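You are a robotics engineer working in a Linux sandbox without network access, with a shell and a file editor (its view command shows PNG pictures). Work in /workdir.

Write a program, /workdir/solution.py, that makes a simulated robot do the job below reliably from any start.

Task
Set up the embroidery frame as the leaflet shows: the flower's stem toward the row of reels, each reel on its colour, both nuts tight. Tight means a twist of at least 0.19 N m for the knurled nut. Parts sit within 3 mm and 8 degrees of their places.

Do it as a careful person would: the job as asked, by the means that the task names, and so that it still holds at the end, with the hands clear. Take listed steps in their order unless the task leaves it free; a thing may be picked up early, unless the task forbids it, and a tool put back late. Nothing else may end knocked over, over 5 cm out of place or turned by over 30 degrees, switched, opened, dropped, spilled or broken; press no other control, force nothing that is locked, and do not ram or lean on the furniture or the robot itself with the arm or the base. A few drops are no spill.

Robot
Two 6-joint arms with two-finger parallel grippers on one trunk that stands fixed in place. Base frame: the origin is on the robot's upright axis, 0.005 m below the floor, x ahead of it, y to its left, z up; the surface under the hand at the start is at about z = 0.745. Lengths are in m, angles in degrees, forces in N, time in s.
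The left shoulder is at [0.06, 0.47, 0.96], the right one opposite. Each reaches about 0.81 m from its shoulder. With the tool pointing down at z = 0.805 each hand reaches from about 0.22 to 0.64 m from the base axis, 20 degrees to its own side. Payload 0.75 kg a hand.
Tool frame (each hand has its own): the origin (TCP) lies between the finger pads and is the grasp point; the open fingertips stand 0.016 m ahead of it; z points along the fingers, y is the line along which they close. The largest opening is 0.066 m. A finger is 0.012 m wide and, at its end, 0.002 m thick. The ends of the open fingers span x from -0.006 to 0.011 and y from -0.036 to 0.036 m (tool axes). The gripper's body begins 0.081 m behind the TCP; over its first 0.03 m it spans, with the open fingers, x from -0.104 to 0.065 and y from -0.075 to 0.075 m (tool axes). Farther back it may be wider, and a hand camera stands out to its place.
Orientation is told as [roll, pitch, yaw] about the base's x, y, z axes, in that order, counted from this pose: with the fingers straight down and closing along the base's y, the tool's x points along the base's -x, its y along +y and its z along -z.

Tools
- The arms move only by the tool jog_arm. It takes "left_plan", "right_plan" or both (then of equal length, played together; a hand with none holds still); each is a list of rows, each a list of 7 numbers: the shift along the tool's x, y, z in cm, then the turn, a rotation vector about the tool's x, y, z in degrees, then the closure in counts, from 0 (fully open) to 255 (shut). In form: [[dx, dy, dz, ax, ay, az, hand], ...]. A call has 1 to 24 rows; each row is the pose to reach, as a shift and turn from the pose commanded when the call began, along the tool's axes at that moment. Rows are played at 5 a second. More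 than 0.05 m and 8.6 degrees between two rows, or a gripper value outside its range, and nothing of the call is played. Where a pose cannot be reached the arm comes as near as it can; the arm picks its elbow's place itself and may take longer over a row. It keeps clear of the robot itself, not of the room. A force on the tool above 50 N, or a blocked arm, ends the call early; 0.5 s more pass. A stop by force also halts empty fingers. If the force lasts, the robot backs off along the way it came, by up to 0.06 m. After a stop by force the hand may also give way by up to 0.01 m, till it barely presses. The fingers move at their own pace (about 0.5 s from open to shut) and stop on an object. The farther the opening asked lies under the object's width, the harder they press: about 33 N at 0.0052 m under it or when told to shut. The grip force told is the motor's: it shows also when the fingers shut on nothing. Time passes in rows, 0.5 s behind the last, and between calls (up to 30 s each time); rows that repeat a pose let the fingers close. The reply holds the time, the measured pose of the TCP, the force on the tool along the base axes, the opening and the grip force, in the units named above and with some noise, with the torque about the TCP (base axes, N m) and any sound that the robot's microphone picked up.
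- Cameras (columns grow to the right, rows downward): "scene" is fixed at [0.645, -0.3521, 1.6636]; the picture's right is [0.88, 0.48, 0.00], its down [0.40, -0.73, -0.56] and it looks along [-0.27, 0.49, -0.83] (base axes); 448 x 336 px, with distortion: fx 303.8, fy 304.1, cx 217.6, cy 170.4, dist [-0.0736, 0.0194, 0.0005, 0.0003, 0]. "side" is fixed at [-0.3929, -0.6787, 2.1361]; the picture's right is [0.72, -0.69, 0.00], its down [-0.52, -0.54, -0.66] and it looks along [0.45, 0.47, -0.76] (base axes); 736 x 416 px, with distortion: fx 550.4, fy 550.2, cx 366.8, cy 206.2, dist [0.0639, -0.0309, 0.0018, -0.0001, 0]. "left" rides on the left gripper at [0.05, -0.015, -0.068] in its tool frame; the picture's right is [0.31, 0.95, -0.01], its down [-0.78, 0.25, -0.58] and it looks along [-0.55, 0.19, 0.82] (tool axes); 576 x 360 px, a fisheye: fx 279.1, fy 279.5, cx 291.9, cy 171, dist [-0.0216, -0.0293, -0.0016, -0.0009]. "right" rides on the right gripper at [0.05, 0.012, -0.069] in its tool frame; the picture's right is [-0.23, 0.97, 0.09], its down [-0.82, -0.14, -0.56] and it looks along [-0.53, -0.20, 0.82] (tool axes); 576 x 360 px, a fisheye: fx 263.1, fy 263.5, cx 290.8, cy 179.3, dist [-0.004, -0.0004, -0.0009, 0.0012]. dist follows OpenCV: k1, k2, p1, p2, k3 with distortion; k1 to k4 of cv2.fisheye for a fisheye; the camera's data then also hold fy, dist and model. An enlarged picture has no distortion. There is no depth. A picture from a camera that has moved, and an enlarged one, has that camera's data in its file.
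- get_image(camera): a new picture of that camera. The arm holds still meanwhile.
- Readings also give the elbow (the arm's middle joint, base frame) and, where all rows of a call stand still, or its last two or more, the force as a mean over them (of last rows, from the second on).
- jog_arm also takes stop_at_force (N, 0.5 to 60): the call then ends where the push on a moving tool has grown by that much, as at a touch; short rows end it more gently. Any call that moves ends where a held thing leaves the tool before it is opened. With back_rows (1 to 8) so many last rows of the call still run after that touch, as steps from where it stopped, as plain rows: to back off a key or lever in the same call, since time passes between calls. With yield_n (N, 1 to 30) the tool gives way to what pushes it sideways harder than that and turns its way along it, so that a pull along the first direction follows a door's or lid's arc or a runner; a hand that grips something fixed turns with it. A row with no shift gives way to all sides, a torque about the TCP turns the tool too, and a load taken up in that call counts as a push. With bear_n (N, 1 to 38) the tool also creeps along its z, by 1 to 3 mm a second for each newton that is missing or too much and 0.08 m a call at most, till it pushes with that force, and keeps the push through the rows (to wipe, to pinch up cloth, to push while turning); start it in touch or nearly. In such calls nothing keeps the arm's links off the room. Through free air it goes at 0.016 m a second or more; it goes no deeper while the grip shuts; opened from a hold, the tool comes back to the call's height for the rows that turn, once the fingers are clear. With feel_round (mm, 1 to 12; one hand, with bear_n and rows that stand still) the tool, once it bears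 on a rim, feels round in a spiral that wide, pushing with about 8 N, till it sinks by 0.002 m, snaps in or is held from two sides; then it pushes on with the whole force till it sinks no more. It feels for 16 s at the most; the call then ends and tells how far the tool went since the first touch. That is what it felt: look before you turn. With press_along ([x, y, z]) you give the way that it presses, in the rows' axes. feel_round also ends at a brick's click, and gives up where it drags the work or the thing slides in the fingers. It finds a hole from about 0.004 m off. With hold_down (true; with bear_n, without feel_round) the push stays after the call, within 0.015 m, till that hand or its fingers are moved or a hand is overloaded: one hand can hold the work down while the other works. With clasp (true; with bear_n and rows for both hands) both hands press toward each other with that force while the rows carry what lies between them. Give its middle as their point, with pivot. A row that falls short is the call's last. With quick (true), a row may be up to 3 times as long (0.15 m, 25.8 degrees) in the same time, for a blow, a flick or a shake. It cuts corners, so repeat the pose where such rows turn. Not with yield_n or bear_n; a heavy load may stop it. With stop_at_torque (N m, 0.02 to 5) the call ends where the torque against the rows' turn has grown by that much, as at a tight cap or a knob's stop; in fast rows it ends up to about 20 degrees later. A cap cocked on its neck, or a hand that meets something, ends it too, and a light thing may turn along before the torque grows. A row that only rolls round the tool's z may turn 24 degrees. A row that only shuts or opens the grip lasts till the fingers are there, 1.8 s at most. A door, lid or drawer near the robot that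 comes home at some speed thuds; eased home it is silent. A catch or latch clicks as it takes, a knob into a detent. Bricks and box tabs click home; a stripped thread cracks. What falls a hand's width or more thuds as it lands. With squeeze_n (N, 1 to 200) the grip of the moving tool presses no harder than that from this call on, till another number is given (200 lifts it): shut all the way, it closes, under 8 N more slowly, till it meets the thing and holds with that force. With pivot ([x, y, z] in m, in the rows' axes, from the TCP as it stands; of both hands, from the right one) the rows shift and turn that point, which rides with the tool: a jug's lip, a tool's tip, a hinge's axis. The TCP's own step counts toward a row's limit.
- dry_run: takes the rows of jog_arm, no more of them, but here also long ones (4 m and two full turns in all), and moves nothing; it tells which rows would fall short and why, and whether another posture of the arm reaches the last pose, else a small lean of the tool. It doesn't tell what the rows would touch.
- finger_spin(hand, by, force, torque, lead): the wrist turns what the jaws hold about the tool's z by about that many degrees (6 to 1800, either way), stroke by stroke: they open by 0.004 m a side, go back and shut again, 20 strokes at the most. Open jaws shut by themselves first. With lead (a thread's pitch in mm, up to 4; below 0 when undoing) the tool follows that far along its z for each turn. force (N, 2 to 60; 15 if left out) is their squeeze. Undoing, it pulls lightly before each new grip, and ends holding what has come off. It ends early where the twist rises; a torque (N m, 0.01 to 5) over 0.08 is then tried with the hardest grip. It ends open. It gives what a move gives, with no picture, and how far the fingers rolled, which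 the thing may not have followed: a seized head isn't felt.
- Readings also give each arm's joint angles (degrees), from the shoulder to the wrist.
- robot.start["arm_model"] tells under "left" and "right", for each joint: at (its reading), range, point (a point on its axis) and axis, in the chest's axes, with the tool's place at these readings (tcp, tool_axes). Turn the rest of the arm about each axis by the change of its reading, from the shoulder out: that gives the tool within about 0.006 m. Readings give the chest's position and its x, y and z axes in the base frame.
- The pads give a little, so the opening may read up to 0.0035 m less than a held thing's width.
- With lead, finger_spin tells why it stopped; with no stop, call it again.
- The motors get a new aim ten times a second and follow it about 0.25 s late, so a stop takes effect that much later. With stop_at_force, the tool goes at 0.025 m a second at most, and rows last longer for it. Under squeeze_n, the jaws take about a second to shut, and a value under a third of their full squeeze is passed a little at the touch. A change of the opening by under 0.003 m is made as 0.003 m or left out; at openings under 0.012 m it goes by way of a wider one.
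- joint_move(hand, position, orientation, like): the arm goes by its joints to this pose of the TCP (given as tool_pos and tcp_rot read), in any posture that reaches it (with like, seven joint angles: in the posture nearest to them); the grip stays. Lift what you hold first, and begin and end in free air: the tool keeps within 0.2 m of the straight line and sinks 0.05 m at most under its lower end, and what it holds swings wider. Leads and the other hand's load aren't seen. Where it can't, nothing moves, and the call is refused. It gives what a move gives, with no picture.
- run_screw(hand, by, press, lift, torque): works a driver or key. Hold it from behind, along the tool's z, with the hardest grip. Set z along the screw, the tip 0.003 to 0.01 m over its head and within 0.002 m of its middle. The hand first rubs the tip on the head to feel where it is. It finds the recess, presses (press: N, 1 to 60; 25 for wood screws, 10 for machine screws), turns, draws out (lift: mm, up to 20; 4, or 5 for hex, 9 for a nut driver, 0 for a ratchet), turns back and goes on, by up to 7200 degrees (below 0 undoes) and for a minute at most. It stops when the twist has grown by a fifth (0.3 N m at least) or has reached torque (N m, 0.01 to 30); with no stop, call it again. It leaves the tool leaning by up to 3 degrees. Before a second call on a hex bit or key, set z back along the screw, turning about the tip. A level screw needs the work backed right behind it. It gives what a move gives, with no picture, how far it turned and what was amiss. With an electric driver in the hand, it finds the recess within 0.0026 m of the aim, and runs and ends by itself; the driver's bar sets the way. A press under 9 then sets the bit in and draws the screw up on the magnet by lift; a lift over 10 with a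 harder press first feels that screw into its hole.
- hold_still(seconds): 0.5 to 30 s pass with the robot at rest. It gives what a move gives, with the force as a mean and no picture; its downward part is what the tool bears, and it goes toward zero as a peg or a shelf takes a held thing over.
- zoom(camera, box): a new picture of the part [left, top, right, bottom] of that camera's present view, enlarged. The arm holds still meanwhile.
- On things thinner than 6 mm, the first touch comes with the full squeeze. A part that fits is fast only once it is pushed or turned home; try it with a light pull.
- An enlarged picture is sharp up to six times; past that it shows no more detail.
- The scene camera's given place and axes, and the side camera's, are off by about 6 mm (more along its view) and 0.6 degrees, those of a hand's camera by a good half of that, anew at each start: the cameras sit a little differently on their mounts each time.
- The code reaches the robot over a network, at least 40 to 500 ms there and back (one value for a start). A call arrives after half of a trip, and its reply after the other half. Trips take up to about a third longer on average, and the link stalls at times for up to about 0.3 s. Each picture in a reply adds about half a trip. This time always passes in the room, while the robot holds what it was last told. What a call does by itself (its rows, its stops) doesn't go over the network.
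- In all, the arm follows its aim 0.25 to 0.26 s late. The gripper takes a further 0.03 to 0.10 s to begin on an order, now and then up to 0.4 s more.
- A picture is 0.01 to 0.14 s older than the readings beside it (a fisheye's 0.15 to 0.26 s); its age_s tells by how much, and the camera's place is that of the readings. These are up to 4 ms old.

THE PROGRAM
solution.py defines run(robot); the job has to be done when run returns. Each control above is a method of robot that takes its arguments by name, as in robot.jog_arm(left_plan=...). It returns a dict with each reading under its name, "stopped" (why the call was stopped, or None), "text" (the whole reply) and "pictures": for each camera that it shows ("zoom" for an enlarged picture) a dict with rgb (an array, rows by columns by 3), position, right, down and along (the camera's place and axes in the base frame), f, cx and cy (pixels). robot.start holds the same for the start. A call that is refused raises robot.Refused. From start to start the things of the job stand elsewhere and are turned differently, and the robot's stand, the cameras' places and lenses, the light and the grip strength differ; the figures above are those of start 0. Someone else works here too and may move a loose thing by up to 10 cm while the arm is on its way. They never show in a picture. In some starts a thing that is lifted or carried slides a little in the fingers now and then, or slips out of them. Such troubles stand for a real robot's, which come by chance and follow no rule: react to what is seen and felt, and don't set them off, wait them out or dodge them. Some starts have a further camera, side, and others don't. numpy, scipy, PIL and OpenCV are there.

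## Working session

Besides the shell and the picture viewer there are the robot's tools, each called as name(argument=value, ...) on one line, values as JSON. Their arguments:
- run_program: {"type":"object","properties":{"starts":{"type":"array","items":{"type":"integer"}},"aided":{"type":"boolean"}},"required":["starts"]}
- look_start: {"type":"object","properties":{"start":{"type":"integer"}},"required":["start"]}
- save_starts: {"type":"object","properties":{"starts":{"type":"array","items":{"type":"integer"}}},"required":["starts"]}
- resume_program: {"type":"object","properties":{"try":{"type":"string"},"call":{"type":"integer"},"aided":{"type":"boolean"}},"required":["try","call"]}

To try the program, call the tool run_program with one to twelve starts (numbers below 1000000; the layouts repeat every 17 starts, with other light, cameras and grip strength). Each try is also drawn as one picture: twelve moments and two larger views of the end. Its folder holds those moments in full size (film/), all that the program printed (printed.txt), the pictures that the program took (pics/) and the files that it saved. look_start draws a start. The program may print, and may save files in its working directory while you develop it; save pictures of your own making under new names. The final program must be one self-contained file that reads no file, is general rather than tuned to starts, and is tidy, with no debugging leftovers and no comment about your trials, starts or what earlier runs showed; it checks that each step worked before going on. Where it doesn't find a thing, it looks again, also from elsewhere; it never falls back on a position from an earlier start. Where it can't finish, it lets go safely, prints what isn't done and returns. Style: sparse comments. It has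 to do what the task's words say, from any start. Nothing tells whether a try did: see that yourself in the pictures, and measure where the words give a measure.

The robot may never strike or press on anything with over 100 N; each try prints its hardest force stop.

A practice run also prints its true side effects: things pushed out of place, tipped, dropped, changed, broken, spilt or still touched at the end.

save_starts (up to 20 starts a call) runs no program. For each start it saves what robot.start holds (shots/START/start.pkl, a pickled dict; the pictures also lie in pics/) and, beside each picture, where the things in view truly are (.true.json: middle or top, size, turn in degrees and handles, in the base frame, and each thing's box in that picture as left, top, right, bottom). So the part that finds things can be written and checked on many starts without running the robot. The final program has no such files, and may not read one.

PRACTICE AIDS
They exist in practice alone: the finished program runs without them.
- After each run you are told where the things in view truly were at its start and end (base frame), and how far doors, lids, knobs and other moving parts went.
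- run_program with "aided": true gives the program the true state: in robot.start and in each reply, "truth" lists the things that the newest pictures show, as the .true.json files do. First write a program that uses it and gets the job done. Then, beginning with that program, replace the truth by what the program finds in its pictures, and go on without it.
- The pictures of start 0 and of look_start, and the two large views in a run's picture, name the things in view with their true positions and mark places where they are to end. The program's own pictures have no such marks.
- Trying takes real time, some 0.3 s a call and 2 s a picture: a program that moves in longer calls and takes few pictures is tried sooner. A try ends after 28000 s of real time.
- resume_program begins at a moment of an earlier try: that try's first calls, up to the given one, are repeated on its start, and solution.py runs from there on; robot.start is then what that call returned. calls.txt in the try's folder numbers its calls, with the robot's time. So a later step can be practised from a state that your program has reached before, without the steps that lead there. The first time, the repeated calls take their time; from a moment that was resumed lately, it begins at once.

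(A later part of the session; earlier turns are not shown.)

```bash
cd /workdir && wc -l src/*.py dev/*.py && cat src/a_geom.py src/b_solids.py src/c_shapes.py
```

```text
  184 src/a_geom.py
  104 src/b_solids.py
   73 src/c_shapes.py
   73 src/d_track.py
  261 src/e_world.py
  172 src/f_find.py
  187 src/g_arm.py
  206 src/h_plan.py
  238 src/i_job.py
    2 dev/ed.py
   91 dev/hooks.py
   81 dev/ident.py
   51 dev/joint.py
   30 dev/kin.py
   33 dev/lib0.py
   17 dev/lib1.py
   14 dev/mont.py
   24 dev/off.py
   30 dev/plan_test.py
   20 dev/plot.py
   32 dev/shapes_dev.py
    2 dev/x_survey.py
 1925 total
"""Assembles the embroidery frame: reels, pincushion, posts, cradle, hoop, clamp ring, nuts.

Solid models of the parts and fingers are fitted to the edges in every picture. One Kalman
filter holds the parts' poses together with the errors of the arms and cameras.
"""
import collections
import contextlib
import functools
import itertools

import cv2
import numpy as np
from scipy.spatial.transform import Rotation

DEG = np.pi / 180
MM = 1e-3
HANDS = ('left', 'right')
UP = np.array([0., 0., 1.])
DOWN = np.diag([-1., 1., -1.])


# ---------------------------------------------------------------- geometry

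def rot_z(a):
    c, s = np.cos(a), np.sin(a)
    return np.array([[c, -s, 0], [s, c, 0], [0, 0, 1.]])


def rot_y(a):
    c, s = np.cos(a), np.sin(a)
    return np.array([[c, 0, s], [0, 1., 0], [-s, 0, c]])


def rot(vector):
    return cv2.Rodrigues(np.array(vector, float))[0]


def rotvec(R):
    return Rotation.from_matrix(R).as_rotvec()


def pose(p=(0, 0, 0), R=None):
    T = np.eye(4)
    T[:3, 3] = p
    if R is not None:
        T[:3, :3] = R
    return T


def twist(v):
    return pose(v[:3], rot(v[3:]))


def inverse(T):
    return pose(-T[:3, :3].T @ T[:3, 3], T[:3, :3].T)


def apply(T, points):
    return np.asarray(points, float) @ T[:3, :3].T + T[:3, 3]


def raised(T, height):
    return pose(UP * height) @ T


def heading(T):
    return np.arctan2(T[1, 0], T[0, 0])


def wrap(a, period=2 * np.pi):
    return (a + period / 2) % period - period / 2


def norm(v):
    return np.linalg.norm(v, axis=-1)


def unit(v):
    return v / (norm(v)[..., None] + 1e-12)


def lattice(low, high, step):
    return np.stack(np.meshgrid(*(np.arange(a, b, step) for a, b in zip(low, high))), -1).astype(float)


def circle(radius, count):
    a = np.arange(count) * 2 * np.pi / count
    return radius * np.c_[np.cos(a), np.sin(a)]


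def level(points, z):
    return np.concatenate([points, np.full_like(points[..., :1], z)], -1)


# ---------------------------------------------------------------- kinematics

SHOULDER = {'left': np.array([.06, .47, .96]), 'right': np.array([.06, -.47, .96])}
UPPER_ARM = np.array([.06, 0, .3])
FOREARM, HAND_LENGTH = .2997, .1998


def chain(hand, q):
    """Points on the six joint axes, the axes, and the tool's pose."""
    R0 = rot_z(q[0])
    R2 = R0 @ rot_y(q[1] + q[2])
    R3 = R2 @ rot_z(q[3])
    R5 = R3 @ rot_y(q[4]) @ rot_z(q[5])
    shoulder = SHOULDER[hand]
    elbow = shoulder + R0 @ rot_y(q[1]) @ UPPER_ARM
    wrist = elbow + R2[:, 2] * FOREARM
    return ((shoulder, shoulder, elbow, wrist, wrist, wrist),
            (UP, R0[:, 1], R0[:, 1], R2[:, 2], R3[:, 1], R5[:, 2]),
            pose(wrist + R5[:, 2] * HAND_LENGTH, R5))


def forward(hand, q):
    return chain(hand, q)[2]


def joints_for(hand, T):
    """Elbow-up joint angles; a pose out of reach gives the stretched arm."""
    w = T[:3, 3] - T[:3, 2] * HAND_LENGTH - SHOULDER[hand]
    a, b, kink = np.hypot(*UPPER_ARM[::2]), FOREARM, np.arctan2(*UPPER_ARM[::2])
    bend = np.arccos(np.clip((w @ w - a * a - b * b) / (2 * a * b), -1, 1))
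    q0 = np.arctan2(w[1], w[0])
    q1 = np.arctan2(np.hypot(w[0], w[1]), w[2]) - np.arctan2(b * np.sin(bend), a + b * np.cos(bend)) - kink
    q2 = bend + kink
    M = (rot_z(q0) @ rot_y(q1 + q2)).T @ T[:3, :3]
    return np.array([q0, q1, q2, np.arctan2(M[1, 2], M[0, 2]), np.arccos(np.clip(M[2, 2], -1, 1)),
                     np.arctan2(M[2, 1], -M[2, 0])])


# ---------------------------------------------------------------- pictures

class Shot:
    def __init__(self, camera, data):
        self.camera = camera
        self.rgb = np.ascontiguousarray(data['rgb'])
        self.soft = cv2.GaussianBlur(self.rgb.astype(np.float32), (0, 0), .7)
        self.size = np.array(self.rgb.shape[1::-1])
        self.focal = np.array([data['f'], data.get('fy', data['f'])], float)
        self.centre = np.array([data['cx'], data['cy']], float)
        self.model, self.dist = data.get('model'), data.get('dist')
        u, _, vt = np.linalg.svd(np.array([data['right'], data['down'], data['along']], float).T)
        self.told = pose(data['position'], u @ vt)

    def project(self, P):
        k = self.dist
        if self.model == 'fisheye':
            r = np.hypot(P[..., 0], P[..., 1]) + 1e-12
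            t = np.arctan2(r, P[..., 2])
            t2 = np.minimum(t, 1.15) ** 2
            u = P[..., :2] * (t * (1 + t2 * (k[0] + t2 * (k[1] + t2 * (k[2] + t2 * k[3])))) / r)[..., None]
        else:
            u = P[..., :2] / np.maximum(P[..., 2:], 1e-3)
            if self.model:
                r2 = np.minimum((u * u).sum(-1, keepdims=True), 1.3)
                u = u * (1 + r2 * (k[0] + r2 * k[1]))
        return u * self.focal + self.centre

    def rays(self, pixels):
        u = (np.asarray(pixels, float) - self.centre) / self.focal
        seen = norm(u)[..., None] + 1e-12
        r, k = seen, self.dist
        if self.model:
            for _ in range(8):
                r2 = np.minimum(r * r, 1.3)
                high = r2 * (k[2] + r2 * k[3]) if self.model == 'fisheye' else 0
                r = seen / (1 + r2 * (k[0] + r2 * (k[1] + high)))
        t = r if self.model == 'fisheye' else np.arctan(r)
        return np.concatenate([u / seen * np.sin(t), np.cos(t)], -1)

    def shows(self, P, margin=3):
        u = self.project(P)
        inside = (u > margin).all(-1) & (u < self.size - 1 - margin).all(-1) & (P[..., 2] > 0)
        if self.model == 'fisheye':
            inside &= norm(u - self.size / 2) < self.size[0] / 2 - 12 - margin
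        return inside

    def sample(self, pixels):
        return cv2.remap(self.soft, np.clip(pixels, -9, 3000).astype(np.float32), None, cv2.INTER_LINEAR,
                         borderMode=cv2.BORDER_REPLICATE)


# ---------------------------------------------------------------- solids

class Tube:
    """An upright cylinder, hollow if it has a bore. Sizes are given in mm."""

    def __init__(self, radius, z0, z1, top, side=None, bore=0, at=(0, 0), edges='tsb'):
        self.radius, self.bore, self.z0, self.z1 = radius * MM, bore * MM, z0 * MM, z1 * MM
        self.at, self.kinds = np.array(at) * MM, edges
        self.colours = np.array([np.multiply(top, .52) if side is None else side, top], float)
        self.middle = np.append(self.at, (self.z0 + self.z1) / 2)
        self.reach = np.hypot(self.radius, (self.z1 - self.z0) / 2)

    def _crossings(self, eye, d, radius):
        o = eye[:2] - self.at
        a, b = (d[:, :2] ** 2).sum(1) + 1e-12, d[:, :2] @ o
        square = b * b - a * (o @ o - radius * radius)
        root = np.sqrt(np.abs(square)) * np.sign(square)
        return (-b - root) / a, (-b + root) / a

    def hit(self, eye, d):
        dz = np.where(np.abs(d[:, 2]) < 1e-9, 1e-9, d[:, 2])
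        ta, tb = (self.z1 - eye[2]) / dz, (self.z0 - eye[2]) / dz
        lid = np.minimum(ta, tb)
        enter, leave = self._crossings(eye, d, self.radius)
        enter, leave = np.maximum(enter, lid), np.minimum(leave, np.maximum(ta, tb))
        if self.bore:
            near, far = self._crossings(eye, d, self.bore)
            enter = np.where((near < enter) & (enter < far), far, enter)
        return np.where((enter < leave) & (enter > 0), enter, np.inf), enter == lid

    def edges(self, eye, spacing):
        for radius in filter(None, (self.radius, self.bore)):
            for kind, z in (('t', self.z1), ('b', self.z0)):
                if kind in self.kinds:
                    a = np.linspace(0, 2 * np.pi, int(np.clip(2 * np.pi * radius / spacing, 10, 110)), endpoint=False)
                    c, s = np.cos(a), np.sin(a)
                    yield np.c_[self.at + radius * np.c_[c, s], z + 0 * a], np.c_[-s, c, 0 * a]
        o = eye[:2] - self.at
        if 's' in self.kinds and norm(o) > 1.3 * self.radius:
            n = int(np.clip((self.z1 - self.z0) * norm(o) / norm(eye - self.middle) / spacing, 1, 30))
            z = self.z0 + (np.arange(n) + .5) / n * (self.z1 - self.z0)
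            for sign in (-1, 1):
                a = np.arctan2(o[1], o[0]) + sign * np.arccos(self.radius / norm(o))
                rim = self.at + self.radius * np.array([np.cos(a), np.sin(a)])
                yield np.c_[np.tile(rim, (n, 1)), z], np.tile(UP, (n, 1))

    def distance(self, P):
        r = norm(P[..., :2] - self.at)
        aside = np.maximum(r - self.radius, self.bore - r) if self.bore else r - self.radius
        return np.maximum(aside, np.maximum(P[..., 2] - self.z1, self.z0 - P[..., 2]))

    def skin(self, spacing):
        rim = self.at + circle(self.radius, int(2 * np.pi * self.radius / spacing) + 3)
        return np.vstack([level(rim, self.z0), level(rim, self.z1)])


class Block:
    """The solid between two rectangles (x0, x1, y0, y1, z), in mm."""
    FACES = ((4, 5, 6), (0, 1, 2), (0, 1, 5), (1, 2, 6), (2, 3, 7), (3, 0, 4))
    EDGES = {'t': ((4, 5), (5, 6), (6, 7), (7, 4)), 'b': ((0, 1), (1, 2), (2, 3), (3, 0)),
             's': ((0, 4), (1, 5), (2, 6), (3, 7))}

    def __init__(self, low, high, top, side=None, edges='tsb'):
        self.corners = np.array([(r[i], r[j], r[4]) for r in (low, high)
                                 for i, j in ((0, 2), (1, 2), (1, 3), (0, 3))]) * MM
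        self.kinds = edges
        self.colours = np.array([np.multiply(top, .52) if side is None else side, top], float)
        self.middle = self.corners.mean(0)
        self.reach = norm(self.corners - self.middle).max()
        a, b, c = self.corners[np.transpose(self.FACES)]
        normals = unit(np.cross(b - a, c - a) * 1e6)
        self.normals = normals * np.sign(((a - self.middle) * normals).sum(1))[:, None]
        self.offsets = (self.normals * a).sum(1)

    def hit(self, eye, d):
        slope = d @ self.normals.T + 1e-12
        t = (self.offsets - self.normals @ eye) / slope
        entries = np.where(slope < 0, t, -np.inf)
        enter, leave = entries.max(1), np.where(slope > 0, t, np.inf).min(1)
        return np.where((enter < leave) & (enter > 0), enter, np.inf), entries.argmax(1) == 0

    def edges(self, eye, spacing):
        for kind in self.kinds:
            for i, j in self.EDGES[kind]:
                a, b = self.corners[i], self.corners[j]
                n = int(np.clip(norm(b - a) / spacing, 1, 70))
                yield a + np.outer((np.arange(n) + .5) / n, b - a), np.tile(unit(b - a), (n, 1))

    def distance(self, P):
        return (P @ self.normals.T - self.offsets).max(-1)

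    def skin(self, spacing):
        points = self.corners[[[[0, 1], [3, 2]], [[4, 5], [7, 6]]], :]
        for _ in range(3):
            points = np.linspace(*points, int(norm(points[1] - points[0]).max() / spacing) + 2, axis=2)
        outer = np.ones(points.shape[:3], bool)
        outer[1:-1, 1:-1, 1:-1] = False
        return points[outer]


def box(x0, x1, y0, y1, z0, z1, colour, **more):
    return Block((x0, x1, y0, y1, z0), (x0, x1, y0, y1, z1), colour, **more)


# ---------------------------------------------------------------- the kit, in mm at its nominal size

MAT, WOOD, DARK, SHADED = (140, 125, 160), (213, 170, 125), (116, 82, 68), (60, 40, 34)
BRASS, STEEL, RED, WHITE = (235, 200, 90), (200, 193, 208), (178, 58, 64), (238, 228, 240)
HOLE, BLACK, PETAL = (38, 25, 20), (35, 35, 35), (228, 130, 168)
FLOSS = {'pink': (248, 150, 196), 'green': (75, 143, 100), 'yellow': (240, 193, 56)}

BOARD_TOP, PEG_TOP, ROD_TOP, WELL_TOP = 24, 58, 114.8, 31.5
RODS = ((-90, 32.7), (90, 32.7))
PEGS = ((-100, -75.4), (-55, -75.4), (-10, -75.4))
WELL, BLOOM = (75, -71.3), (0, 17)
HEIGHT = dict(base=BOARD_TOP, cushion=36.4, post=50, cradle=20.4, hoop=16, ring=10, nut=15,
              **dict.fromkeys(FLOSS, 38))
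RADIUS = dict(cushion=22, post=13, cradle=74, hoop=64, ring=74, nut=13, **dict.fromkeys(FLOSS, 12.2))
LEDGE, RIM = 4, 11


def base_solids(colours=()):
    solids = [box(-129.7, 129.7, -107.1, 107.1, 3.5, 22.8, WOOD),
              Tube(27, BOARD_TOP, WELL_TOP - .3, BRASS, side=(125, 85, 30), bore=23, at=WELL)]
    for at in RODS:
        solids += [Tube(3.9, BOARD_TOP, 103.7, STEEL, side=(160, 120, 84), at=at, edges='s'),
                   Tube(3.9, 103.7, 113.2, STEEL, side=STEEL, at=at)]
    for at, colour in zip(PEGS, colours):
        solids += [spot(17.9, BOARD_TOP + .3, FLOSS[colour], at),
                   Tube(3, BOARD_TOP, PEG_TOP - 2, WOOD, side=(155, 113, 70), at=at, edges='s')]
    return solids


def spot(radius, z, colour=HOLE, at=(0, 0), edges='t'):
    return Tube(radius, z - .1, z + .05, colour, at=at, edges=edges)


def ears(start, height, colour):
    return [solid for side in (-1, 1) for solid in
            (box(side * start, side * 105.7, -13.9, 13.9, 0, height, colour), spot(4.4, height, at=(side * 90, 0)))]


def finger(side):
    return [Block((-14.3, 15.3, side * 3.65, side * 18.1, -20), (-1.6, 8.5, side * .17, side * 1.83, 15.7),
                  BLACK, side=BLACK, edges='ts'),
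            Block((-13, 22, side * 4.5, side * 21, -25), (-13, 15, side * 4, side * 18, -20),
                  BLACK, side=BLACK, edges=''),
            Block((-14, 30, side * 7, side * 38, -66), (-13, 25, side * 4, side * 26, -25),
                  BLACK, side=BLACK, edges='')]


SHAPES = {
    'base': base_solids(),
    'cushion': [Tube(21.8, 0, 19.3, SHADED, side=SHADED, edges='sb'), Tube(20.3, 19, 20, RED, side=SHADED, edges='t'),
                *(Tube(r, 20, z, RED, side=RED, edges='') for r, z in ((19.3, 26), (16, 31), (10, 35.5)))],
    'post': [Tube(13, 40, 50, DARK, edges='ts'), Tube(9.5, 14, 40, DARK, edges=''),
             Tube(13, 0, 14, SHADED, side=SHADED, edges='sb'), spot(4.5, 50)],
    'cradle': [Tube(74, 0, RIM, WOOD, bore=66), Tube(67, 0, LEDGE, WOOD, bore=56.9), *ears(70.4, 20.4, WOOD)],
    'hoop': [Tube(64, 0, 15.6, WOOD, bore=56.8), Tube(58, 0, 1.5, WHITE, edges=''),
             spot(20, 1.6, PETAL, BLOOM, ''), spot(6.1, 1.7, FLOSS['yellow'], BLOOM)],
    'ring': [Tube(74, 0, 10, DARK, bore=59), *ears(68, 10, DARK)],
    'nut': [Tube(12, 14, 15, STEEL, side=(90, 80, 90), edges='t'),
            Tube(12.8, 0, 14, (100, 90, 105), side=(100, 90, 105), edges=''), spot(4.4, 15, BLACK)],
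    'leaflet': [Block((-210, 210, -96.5, -94, 4.5), (-210, 210, 52.8, 55, 266.6), WHITE, side=WHITE)],
    **{name: [Tube(12.4, 35, 38, WOOD, edges='t'), Tube(11.9, 3, 35, colour, edges='s'),
              Tube(12.4, 0, 3, WOOD, edges='b'), spot(3.5, 38)] for name, colour in FLOSS.items()},
}
FINGERS = {side: finger(side) for side in (-1, 1)}
PLATFORM = [box(-300, 180, -600, 600, 770, 850, BLACK)]
WALL = [box(-900, 900, 100, 200, 0, 900, WHITE)]
LINKS = ([box(-22, 22, -25, 25, 0, 270, BLACK), box(-25, 85, -50, 50, 260, 330, BLACK),
          box(-60, 60, -60, 60, -100, 50, BLACK)],
         [box(-22, 22, -35, 35, 0, 320, BLACK)],
         [box(-25, 35, -65, 65, -115, -72, BLACK), box(-104, -25, -28, 28, -135, -81, BLACK),
          box(-30, 30, -35, 35, -215, -115, BLACK), box(35, 68, -32, 32, -100, -66, BLACK)])
```

```bash
cd /workdir && cat src/d_track.py src/e_world.py
```

```text
# ---------------------------------------------------------------- edges

OPPONENT = np.array([[.45, .45, .45], [1., -1., 0], [.55, .55, -1.1]], np.float32)


def cast(placed, rays):
    """Depth, colour and index of the body that each camera ray meets first."""
    depth = np.full(len(rays), np.inf)
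    colour = np.tile(np.array(MAT, float), (len(rays), 1))
    owner = np.full(len(rays), -1)
    for i, (solids, T, scale) in enumerate(placed):
        eye, d = inverse(T)[:3, 3] / scale, rays @ T[:3, :3]
        for solid in solids:
            to = solid.middle - eye
            near = np.flatnonzero(to @ to - (d @ to) ** 2 < solid.reach ** 2)
            if len(near):
                t, on_top = solid.hit(eye, d[near])
                first = t * scale < depth[near]
                k = near[first]
                depth[k], colour[k], owner[k] = t[first] * scale, solid.colours[on_top[first].astype(int)], i
    return depth, colour, owner


def outline(shot, solids, T, scale):
    eye = inverse(T)[:3, 3] / scale
    pieces = [piece for s in solids for piece in s.edges(eye, 5 * norm(s.middle - eye) / shot.focal[0])]
    return np.vstack([p for p, _ in pieces]), np.vstack([t for _, t in pieces])


class Edges:
    """The points of the models' edges that a picture should show, with the step of colour at each."""

    def __init__(self, shot, placed, wanted):
        columns = []
        for i in wanted:
            solids, T, scale = placed[i]
            points, tangents = outline(shot, *placed[i])
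            P = apply(T, points * scale)
            k = np.flatnonzero(shot.shows(P))
            columns.append((np.full(len(k), i), k, points[k], P[k], tangents[k] @ T[:3, :3].T))
        owner, index, points, P, tangents = (np.concatenate(c) for c in zip(*columns))
        pixels = shot.project(P)
        normals = unit(shot.project(P + tangents * 1e-4) - pixels) @ np.array([[0, 1.], [-1., 0]])
        steps = np.array([-.6, .6, -1.8, 1.8])[:, None, None]
        depth, colour, _ = cast(placed, shot.rays((pixels + steps * normals).reshape(-1, 2)))
        depth, colour = depth.reshape(4, -1), colour.reshape(4, -1, 3) @ OPPONENT.T
        step, wide_step = colour[1] - colour[0], colour[3] - colour[2]
        in_front = depth[:2].min(0) > norm(P) * (1 - 3 / shot.focal[0]) - .006
        keep = in_front & (norm(step) > 18) & ((step * wide_step).sum(1) > 0)
        self.owner, self.index, self.points = owner[keep], index[keep], points[keep]
        self.pixels, self.normals, self.range = pixels[keep], normals[keep], norm(P)[keep]
        self.step = ((step + wide_step) / 2)[keep]

    def search(self, shot, reach):
        """Offsets along the normals of the three best matching edges within reach, and their strengths."""
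        width = int(np.max(reach)) + 2
        offsets = np.arange(-width, width + 1.)
        line = self.pixels[:, None] + offsets[:, None] * self.normals[:, None]
        along = self.normals[:, None, ::-1] * [1.5, -1.5]
        profile = sum(shot.sample(line + k * along) for k in (-1, 0, 1)) / 3 @ OPPONENT.T
        slope = (profile[:, 2:] - profile[:, :-2]) / 2
        score = np.einsum('nkc,nc->nk', slope, unit(self.step))
        left, mid, right = score[:, :-2], score[:, 1:-1], score[:, 2:]
        contrast = norm(self.step)[:, None]
        peak = (mid > left) & (mid >= right) & (mid > 1.2 + .02 * contrast) & (mid > .5 * norm(slope[:, 1:-1]))
        peak &= np.abs(offsets[2:-2]) <= np.reshape(reach, (-1, 1))
        strength = np.where(peak, mid / (.16 * contrast), 0)
        place = offsets[2:-2] + .5 * (left - right) / np.minimum(left - 2 * mid + right, -1e-6)
        best = np.argsort(-strength, 1)[:, :3]
        strength = np.minimum(np.take_along_axis(strength, best, 1), 1)
        return np.where(strength > 0, np.take_along_axis(place, best, 1), 1e3), strength


# ---------------------------------------------------------------- the estimate of the scene

AREA, CELL = np.array([[.1, -.75], [.95, .8]]), .01
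CELLS = lattice(*AREA, CELL)


def spread(across, up, tilt, turn):
    """Standard deviations of a pose, from mm and degrees."""
    return np.array([across * MM, across * MM, up * MM, tilt * DEG, tilt * DEG, turn * DEG])


def adjoint(T):
    A = np.zeros((6, 6))
    A[:3, :3] = A[3:, 3:] = T[:3, :3]
    A[:3, 3:] = np.cross(T[:3, 3], T[:3, :3].T).T
    return A


def gravity(hand, q):
    """Approximate torque of the arm's own weight on each joint."""
    points, axes, T = chain(hand, q)
    masses = ((.8, .3 * points[1] + .7 * points[2], 2), (.75, .38 * points[2] + .62 * points[3], 3),
              (1., points[3] + T[:3, 2] * .09, 6))
    lever = sum(mass * 9.8 * (centre - np.array(points)) * (np.arange(6) < joints)[:, None]
                for mass, centre, joints in masses)
    axes = np.array(axes)
    return lever[:, 0] * axes[:, 1] - lever[:, 1] * axes[:, 0]


class Body:
    """A part. Its parent is None (the table), the name of a hand, or the base."""

    def __init__(self, kind, slot):
        self.kind, self.slot, self.solids = kind, slot, SHAPES[kind]
        self.parent = self.local = None

    @property
    def known(self):
        return self.local is not None


class World:
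    WOBBLE = spread(.35, .35, .08, .08)

    def __init__(self):
        self.x, self.P = np.zeros(0), np.zeros((0, 0))
        self.common = self._allot([.06, .012])
        self.cameras = {name: self._allot(spread(5, 10, .6, .6)) for name in ('scene', 'side')}
        self.cameras.update({hand: self._allot(spread(2.5, 5, .4, .4)) for hand in HANDS})
        self.stand = {hand: self._allot(spread(5, 3, .15, .05)) for hand in HANDS}
        self.offset = {hand: self._allot(np.array([1.5, 1, 1, 2.5, 2.5, 2.5]) * DEG) for hand in HANDS}
        self.flex = {hand: self._allot(np.array([0, .04, .08, .5, .5, 0]) * DEG) for hand in HANDS}
        self.wobble = {hand: self._allot(self.WOBBLE) for hand in HANDS}
        self.pads = {(hand, side): self._allot(spread(.5, .7, .3, .3)) for hand in HANDS for side in FINGERS}
        kinds = ['base', 'leaflet', 'cradle', 'ring', 'hoop', 'cushion', *FLOSS, 'post', 'post', 'nut', 'nut']
        self.bodies = [Body(kind, self._allot(np.zeros(6))) for kind in kinds]
        self.base = self.bodies[0]
        self.read, self.joints, self.width, self.mount, self.gain = {}, {}, {}, {}, {}
        self.pegs, self.anchored, self.mat = (), set(), np.zeros(CELLS.shape[:2], bool)

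    @contextlib.contextmanager
    def trial(self):
        """Undoes the changes made within it, unless the function that it gives is called."""
        x, P, kept = self.x.copy(), self.P.copy(), []
        places = [(body.parent, body.local) for body in self.bodies]
        yield lambda: kept.append(True) or True
        if not kept:
            self.x, self.P = x, P
            for body, place in zip(self.bodies, places):
                body.parent, body.local = place

    def _allot(self, sigmas):
        slot = slice(len(self.x), len(self.x) + len(sigmas))
        self.x, self.P = np.pad(self.x, (0, len(sigmas))), np.pad(self.P, (0, len(sigmas)))
        self.loosen(slot, sigmas)
        return slot

    def loosen(self, slot, sigmas, frame=None):
        root = np.diag(sigmas) if frame is None else adjoint(frame) * sigmas
        self.P[slot, slot] += root @ root.T

    def forget(self, slot, sigmas, kept=0.):
        self.x[slot] *= kept
        self.P[slot] *= kept
        self.P[:, slot] *= kept
        self.loosen(slot, np.multiply(sigmas, np.sqrt(1 - kept * kept)))

    @property
    def scale(self):
        return 1 + self.x[0]

    @property
    def table(self):
        return .743 + self.x[1]

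    def size(self, body):
        return 1. if body.kind == 'leaflet' else self.scale

    def all(self, kind):
        return [body for body in self.bodies if body.kind == kind]

    def moved(self, hand, read, joints, width):
        if hand in self.read:
            self.forget(self.wobble[hand], self.WOBBLE, .95 * np.exp(-norm(joints - self.joints[hand]) / .5))
        self.read[hand], self.joints[hand], self.width[hand] = read, joints, width

    def footing(self, hand):
        return pose(SHOULDER[hand]) @ twist(self.x[self.stand[hand]]) @ pose(-SHOULDER[hand])

    def bend(self, hand, q):
        """By how much the joints' true angles exceed their readings."""
        return self.x[self.offset[hand]] + self.x[self.flex[hand]] * gravity(hand, q)

    def tool_at(self, hand, q):
        return self.footing(hand) @ forward(hand, q + self.bend(hand, q))

    def _linked(self, T, J, local, slot):
        T = T @ local @ twist(self.x[slot])
        J = J.copy()
        J[:, slot] = adjoint(T)
        return T, J

    def _frame(self, item):
        """The pose of the table (None), a hand or a body, and its derivative by the state."""
        if isinstance(item, Body):
            local = item.local
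            if isinstance(item.parent, Body):
                local = pose(local[:3, 3] * self.scale, local[:3, :3])
            T, J = self._frame(item.parent)
            if isinstance(item.parent, Body):
                J[:3, 0] += T[:3, :3] @ item.local[:3, 3]
            return self._linked(T, J, local, item.slot)
        J = np.zeros((6, len(self.x)))
        if item is None:
            J[2, 1] = 1
            return pose(UP * self.table), J
        q = self.joints[item]
        points, axes, _ = chain(item, q)
        J[:, self.offset[item]] = np.c_[np.cross(points, axes), axes].T
        J[:, self.flex[item]] = J[:, self.offset[item]] * gravity(item, q)
        J[:, self.stand[item]] = adjoint(pose(SHOULDER[item]))
        return self._linked(self.tool_at(item, q), J, inverse(forward(item, q)) @ self.read[item], self.wobble[item])

    def pose(self, item):
        return self._frame(item)[0]

    def _eye(self, shot):
        slot = self.cameras[shot.camera]
        if shot.camera in HANDS:
            return self._linked(*self._frame(shot.camera), self.mount[shot.camera], slot)
        return self._linked(np.eye(4), np.zeros((6, len(self.x))), shot.told, slot)

    def eye(self, shot):
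        return self._eye(shot)[0]

    def put(self, body, parent, T, sigmas):
        local = inverse(self.pose(parent)) @ T
        if isinstance(parent, Body):
            local[:3, 3] /= self.scale
        body.parent, body.local = parent, local
        self.forget(body.slot, sigmas)

    def doubt(self, a, b, point):
        """The largest standard deviation of a's level position against b, at a point."""
        J = self._frame(a)[1] - self._frame(b)[1]
        J = (J[:3] + np.cross(J[3:].T, point).T)[:2]
        return np.sqrt(np.linalg.eigvalsh(J @ self.P @ J.T)[-1])

    def scene(self, shot):
        """The things that a picture may show, their models in its frame, and their derivatives."""
        eye, J_eye = self._eye(shot)
        frames = [(body, body.solids, self.size(body), self._frame(body)) for body in self.bodies if body.known]
        for hand in HANDS:
            T, J = self._frame(hand)
            frames += [(hand, solids, 1., self._linked(T, J, pose([0, side * self.width[hand] / 2, 0]),
                                                       self.pads[hand, side])) for side, solids in FINGERS.items()]
            frames += [(None, solids, 1., (link, J)) for solids, link in self.links(hand, T, hand != shot.camera)]
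        frames.append((None, PLATFORM, 1., (np.eye(4), J_eye)))
        back = inverse(eye)
        A = adjoint(back)
        return ([item for item, *_ in frames], [(solids, back @ T, scale) for _, solids, scale, (T, _) in frames],
                [A @ (J - J_eye) for *_, (_, J) in frames])

    def in_sight(self, shot, body):
        items, placed, _ = self.scene(shot)
        _, T, scale = placed[items.index(body)]
        P = apply(T, np.vstack([solid.skin(.01) for solid in body.solids]) * scale * [.97, .97, .97])
        return np.mean(shot.shows(P, 10) & (cast(placed, unit(P))[2] == items.index(body))) > .35

    def links(self, hand, tool, with_hand=True):
        q = self.joints[hand]
        points = chain(hand, q)[0]
        return [(LINKS[0], pose(points[1], rot_z(q[0]) @ rot_y(q[1]))),
                (LINKS[1], pose(points[2], rot_z(q[0]) @ rot_y(q[1] + q[2])))] + [(LINKS[2], tool)] * with_hand

    def _rows(self, shot, edges, items, placed, jacobians):
        H = np.zeros((len(edges.owner), len(self.x)))
        for i in set(edges.owner):
            k = edges.owner == i
            _, T, scale = placed[i]
            P = apply(T, edges.points[k] * scale)
            shifts = (shot.project(P[:, None] + np.eye(3) * 1e-5) - edges.pixels[k][:, None]) / 1e-5
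            g = np.einsum('nij,nj->ni', shifts, edges.normals[k])
            H[k] = np.c_[g, np.cross(P, g)] @ jacobians[i]
            if isinstance(items[i], Body) and items[i].kind != 'leaflet':
                H[k, 0] += (g * (P - T[:3, 3])).sum(1) / scale
        return H

    def fit(self, shot, chosen, limit=45, shift=None):
        """Moves the state to fit the chosen things' edges; tells (share matched, points) for each.

        Edges are sought up to limit pixels from where they would be if the scene were moved by shift.
        """
        prior, shrink = self.x.copy(), 1.
        if shift is not None:
            eye, slot = self.eye(shot), self.cameras[shot.camera]
            T = twist(self.x[slot]) @ inverse(shift @ eye) @ eye
            self.x[slot] = np.r_[T[:3, 3], rotvec(T[:3, :3])]
        while True:
            items, placed, jacobians = self.scene(shot)
            edges = Edges(shot, placed, [i for i, item in enumerate(items) if item in chosen])
            if len(edges.owner) < 6:
                self.x = prior
                return {}
            H = self._rows(shot, edges, items, placed, jacobians)
            grain = np.hypot(.7, .15 * MM * shot.focal[0] / edges.range)
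            slack = np.minimum(3 * np.sqrt(np.maximum((H @ self.P * H).sum(1), 0)), limit) * shrink
            offsets, strength = edges.search(shot, 3.5 * grain + slack)
            offsets = offsets + (H @ (self.x - prior))[:, None]
            crowd = 1 + np.bincount(edges.owner)[edges.owner] / 40
            rows = np.arange(len(H))
            for part in (.5, .35, .25, .15, .1):
                sigma = np.maximum(grain, part * slack)
                miss = (offsets - (H @ (self.x - prior))[:, None]) / sigma[:, None]
                weights = strength / (1 + miss ** 2) ** 2
                best = weights.argmax(1)
                match = weights[rows, best]
                weighted = H.T * (match / sigma ** 2 / crowd)
                A = np.eye(len(prior)) + self.P @ weighted @ H
                self.x = prior + np.linalg.solve(A, self.P @ (weighted @ offsets[rows, best]))
            if shrink < 1 and (slack < 4 * grain).all():
                break
            shrink *= .5
        self.P = np.linalg.solve(A, self.P)
        self.P = (self.P + self.P.T) / 2
        return {items[i]: (match[edges.owner == i].mean(), np.sum(edges.owner == i)) for i in set(edges.owner)}

    def observe(self, shot):
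        """Takes in a picture, leaving out the things that it does not show where they should be."""
        chosen = [body for body in self.bodies if body.known and body.kind != 'leaflet']
        chosen += [shot.camera] if shot.camera in HANDS else []
        before = self.x.copy(), self.P.copy()
        scores = self.fit(shot, chosen) if chosen else {}
        good = [item for item, (share, count) in scores.items() if share > .33 and count >= 8]
        if len(good) < len(scores):
            self.x, self.P = before
            if good:
                scores.update(self.fit(shot, good))
        return scores
```

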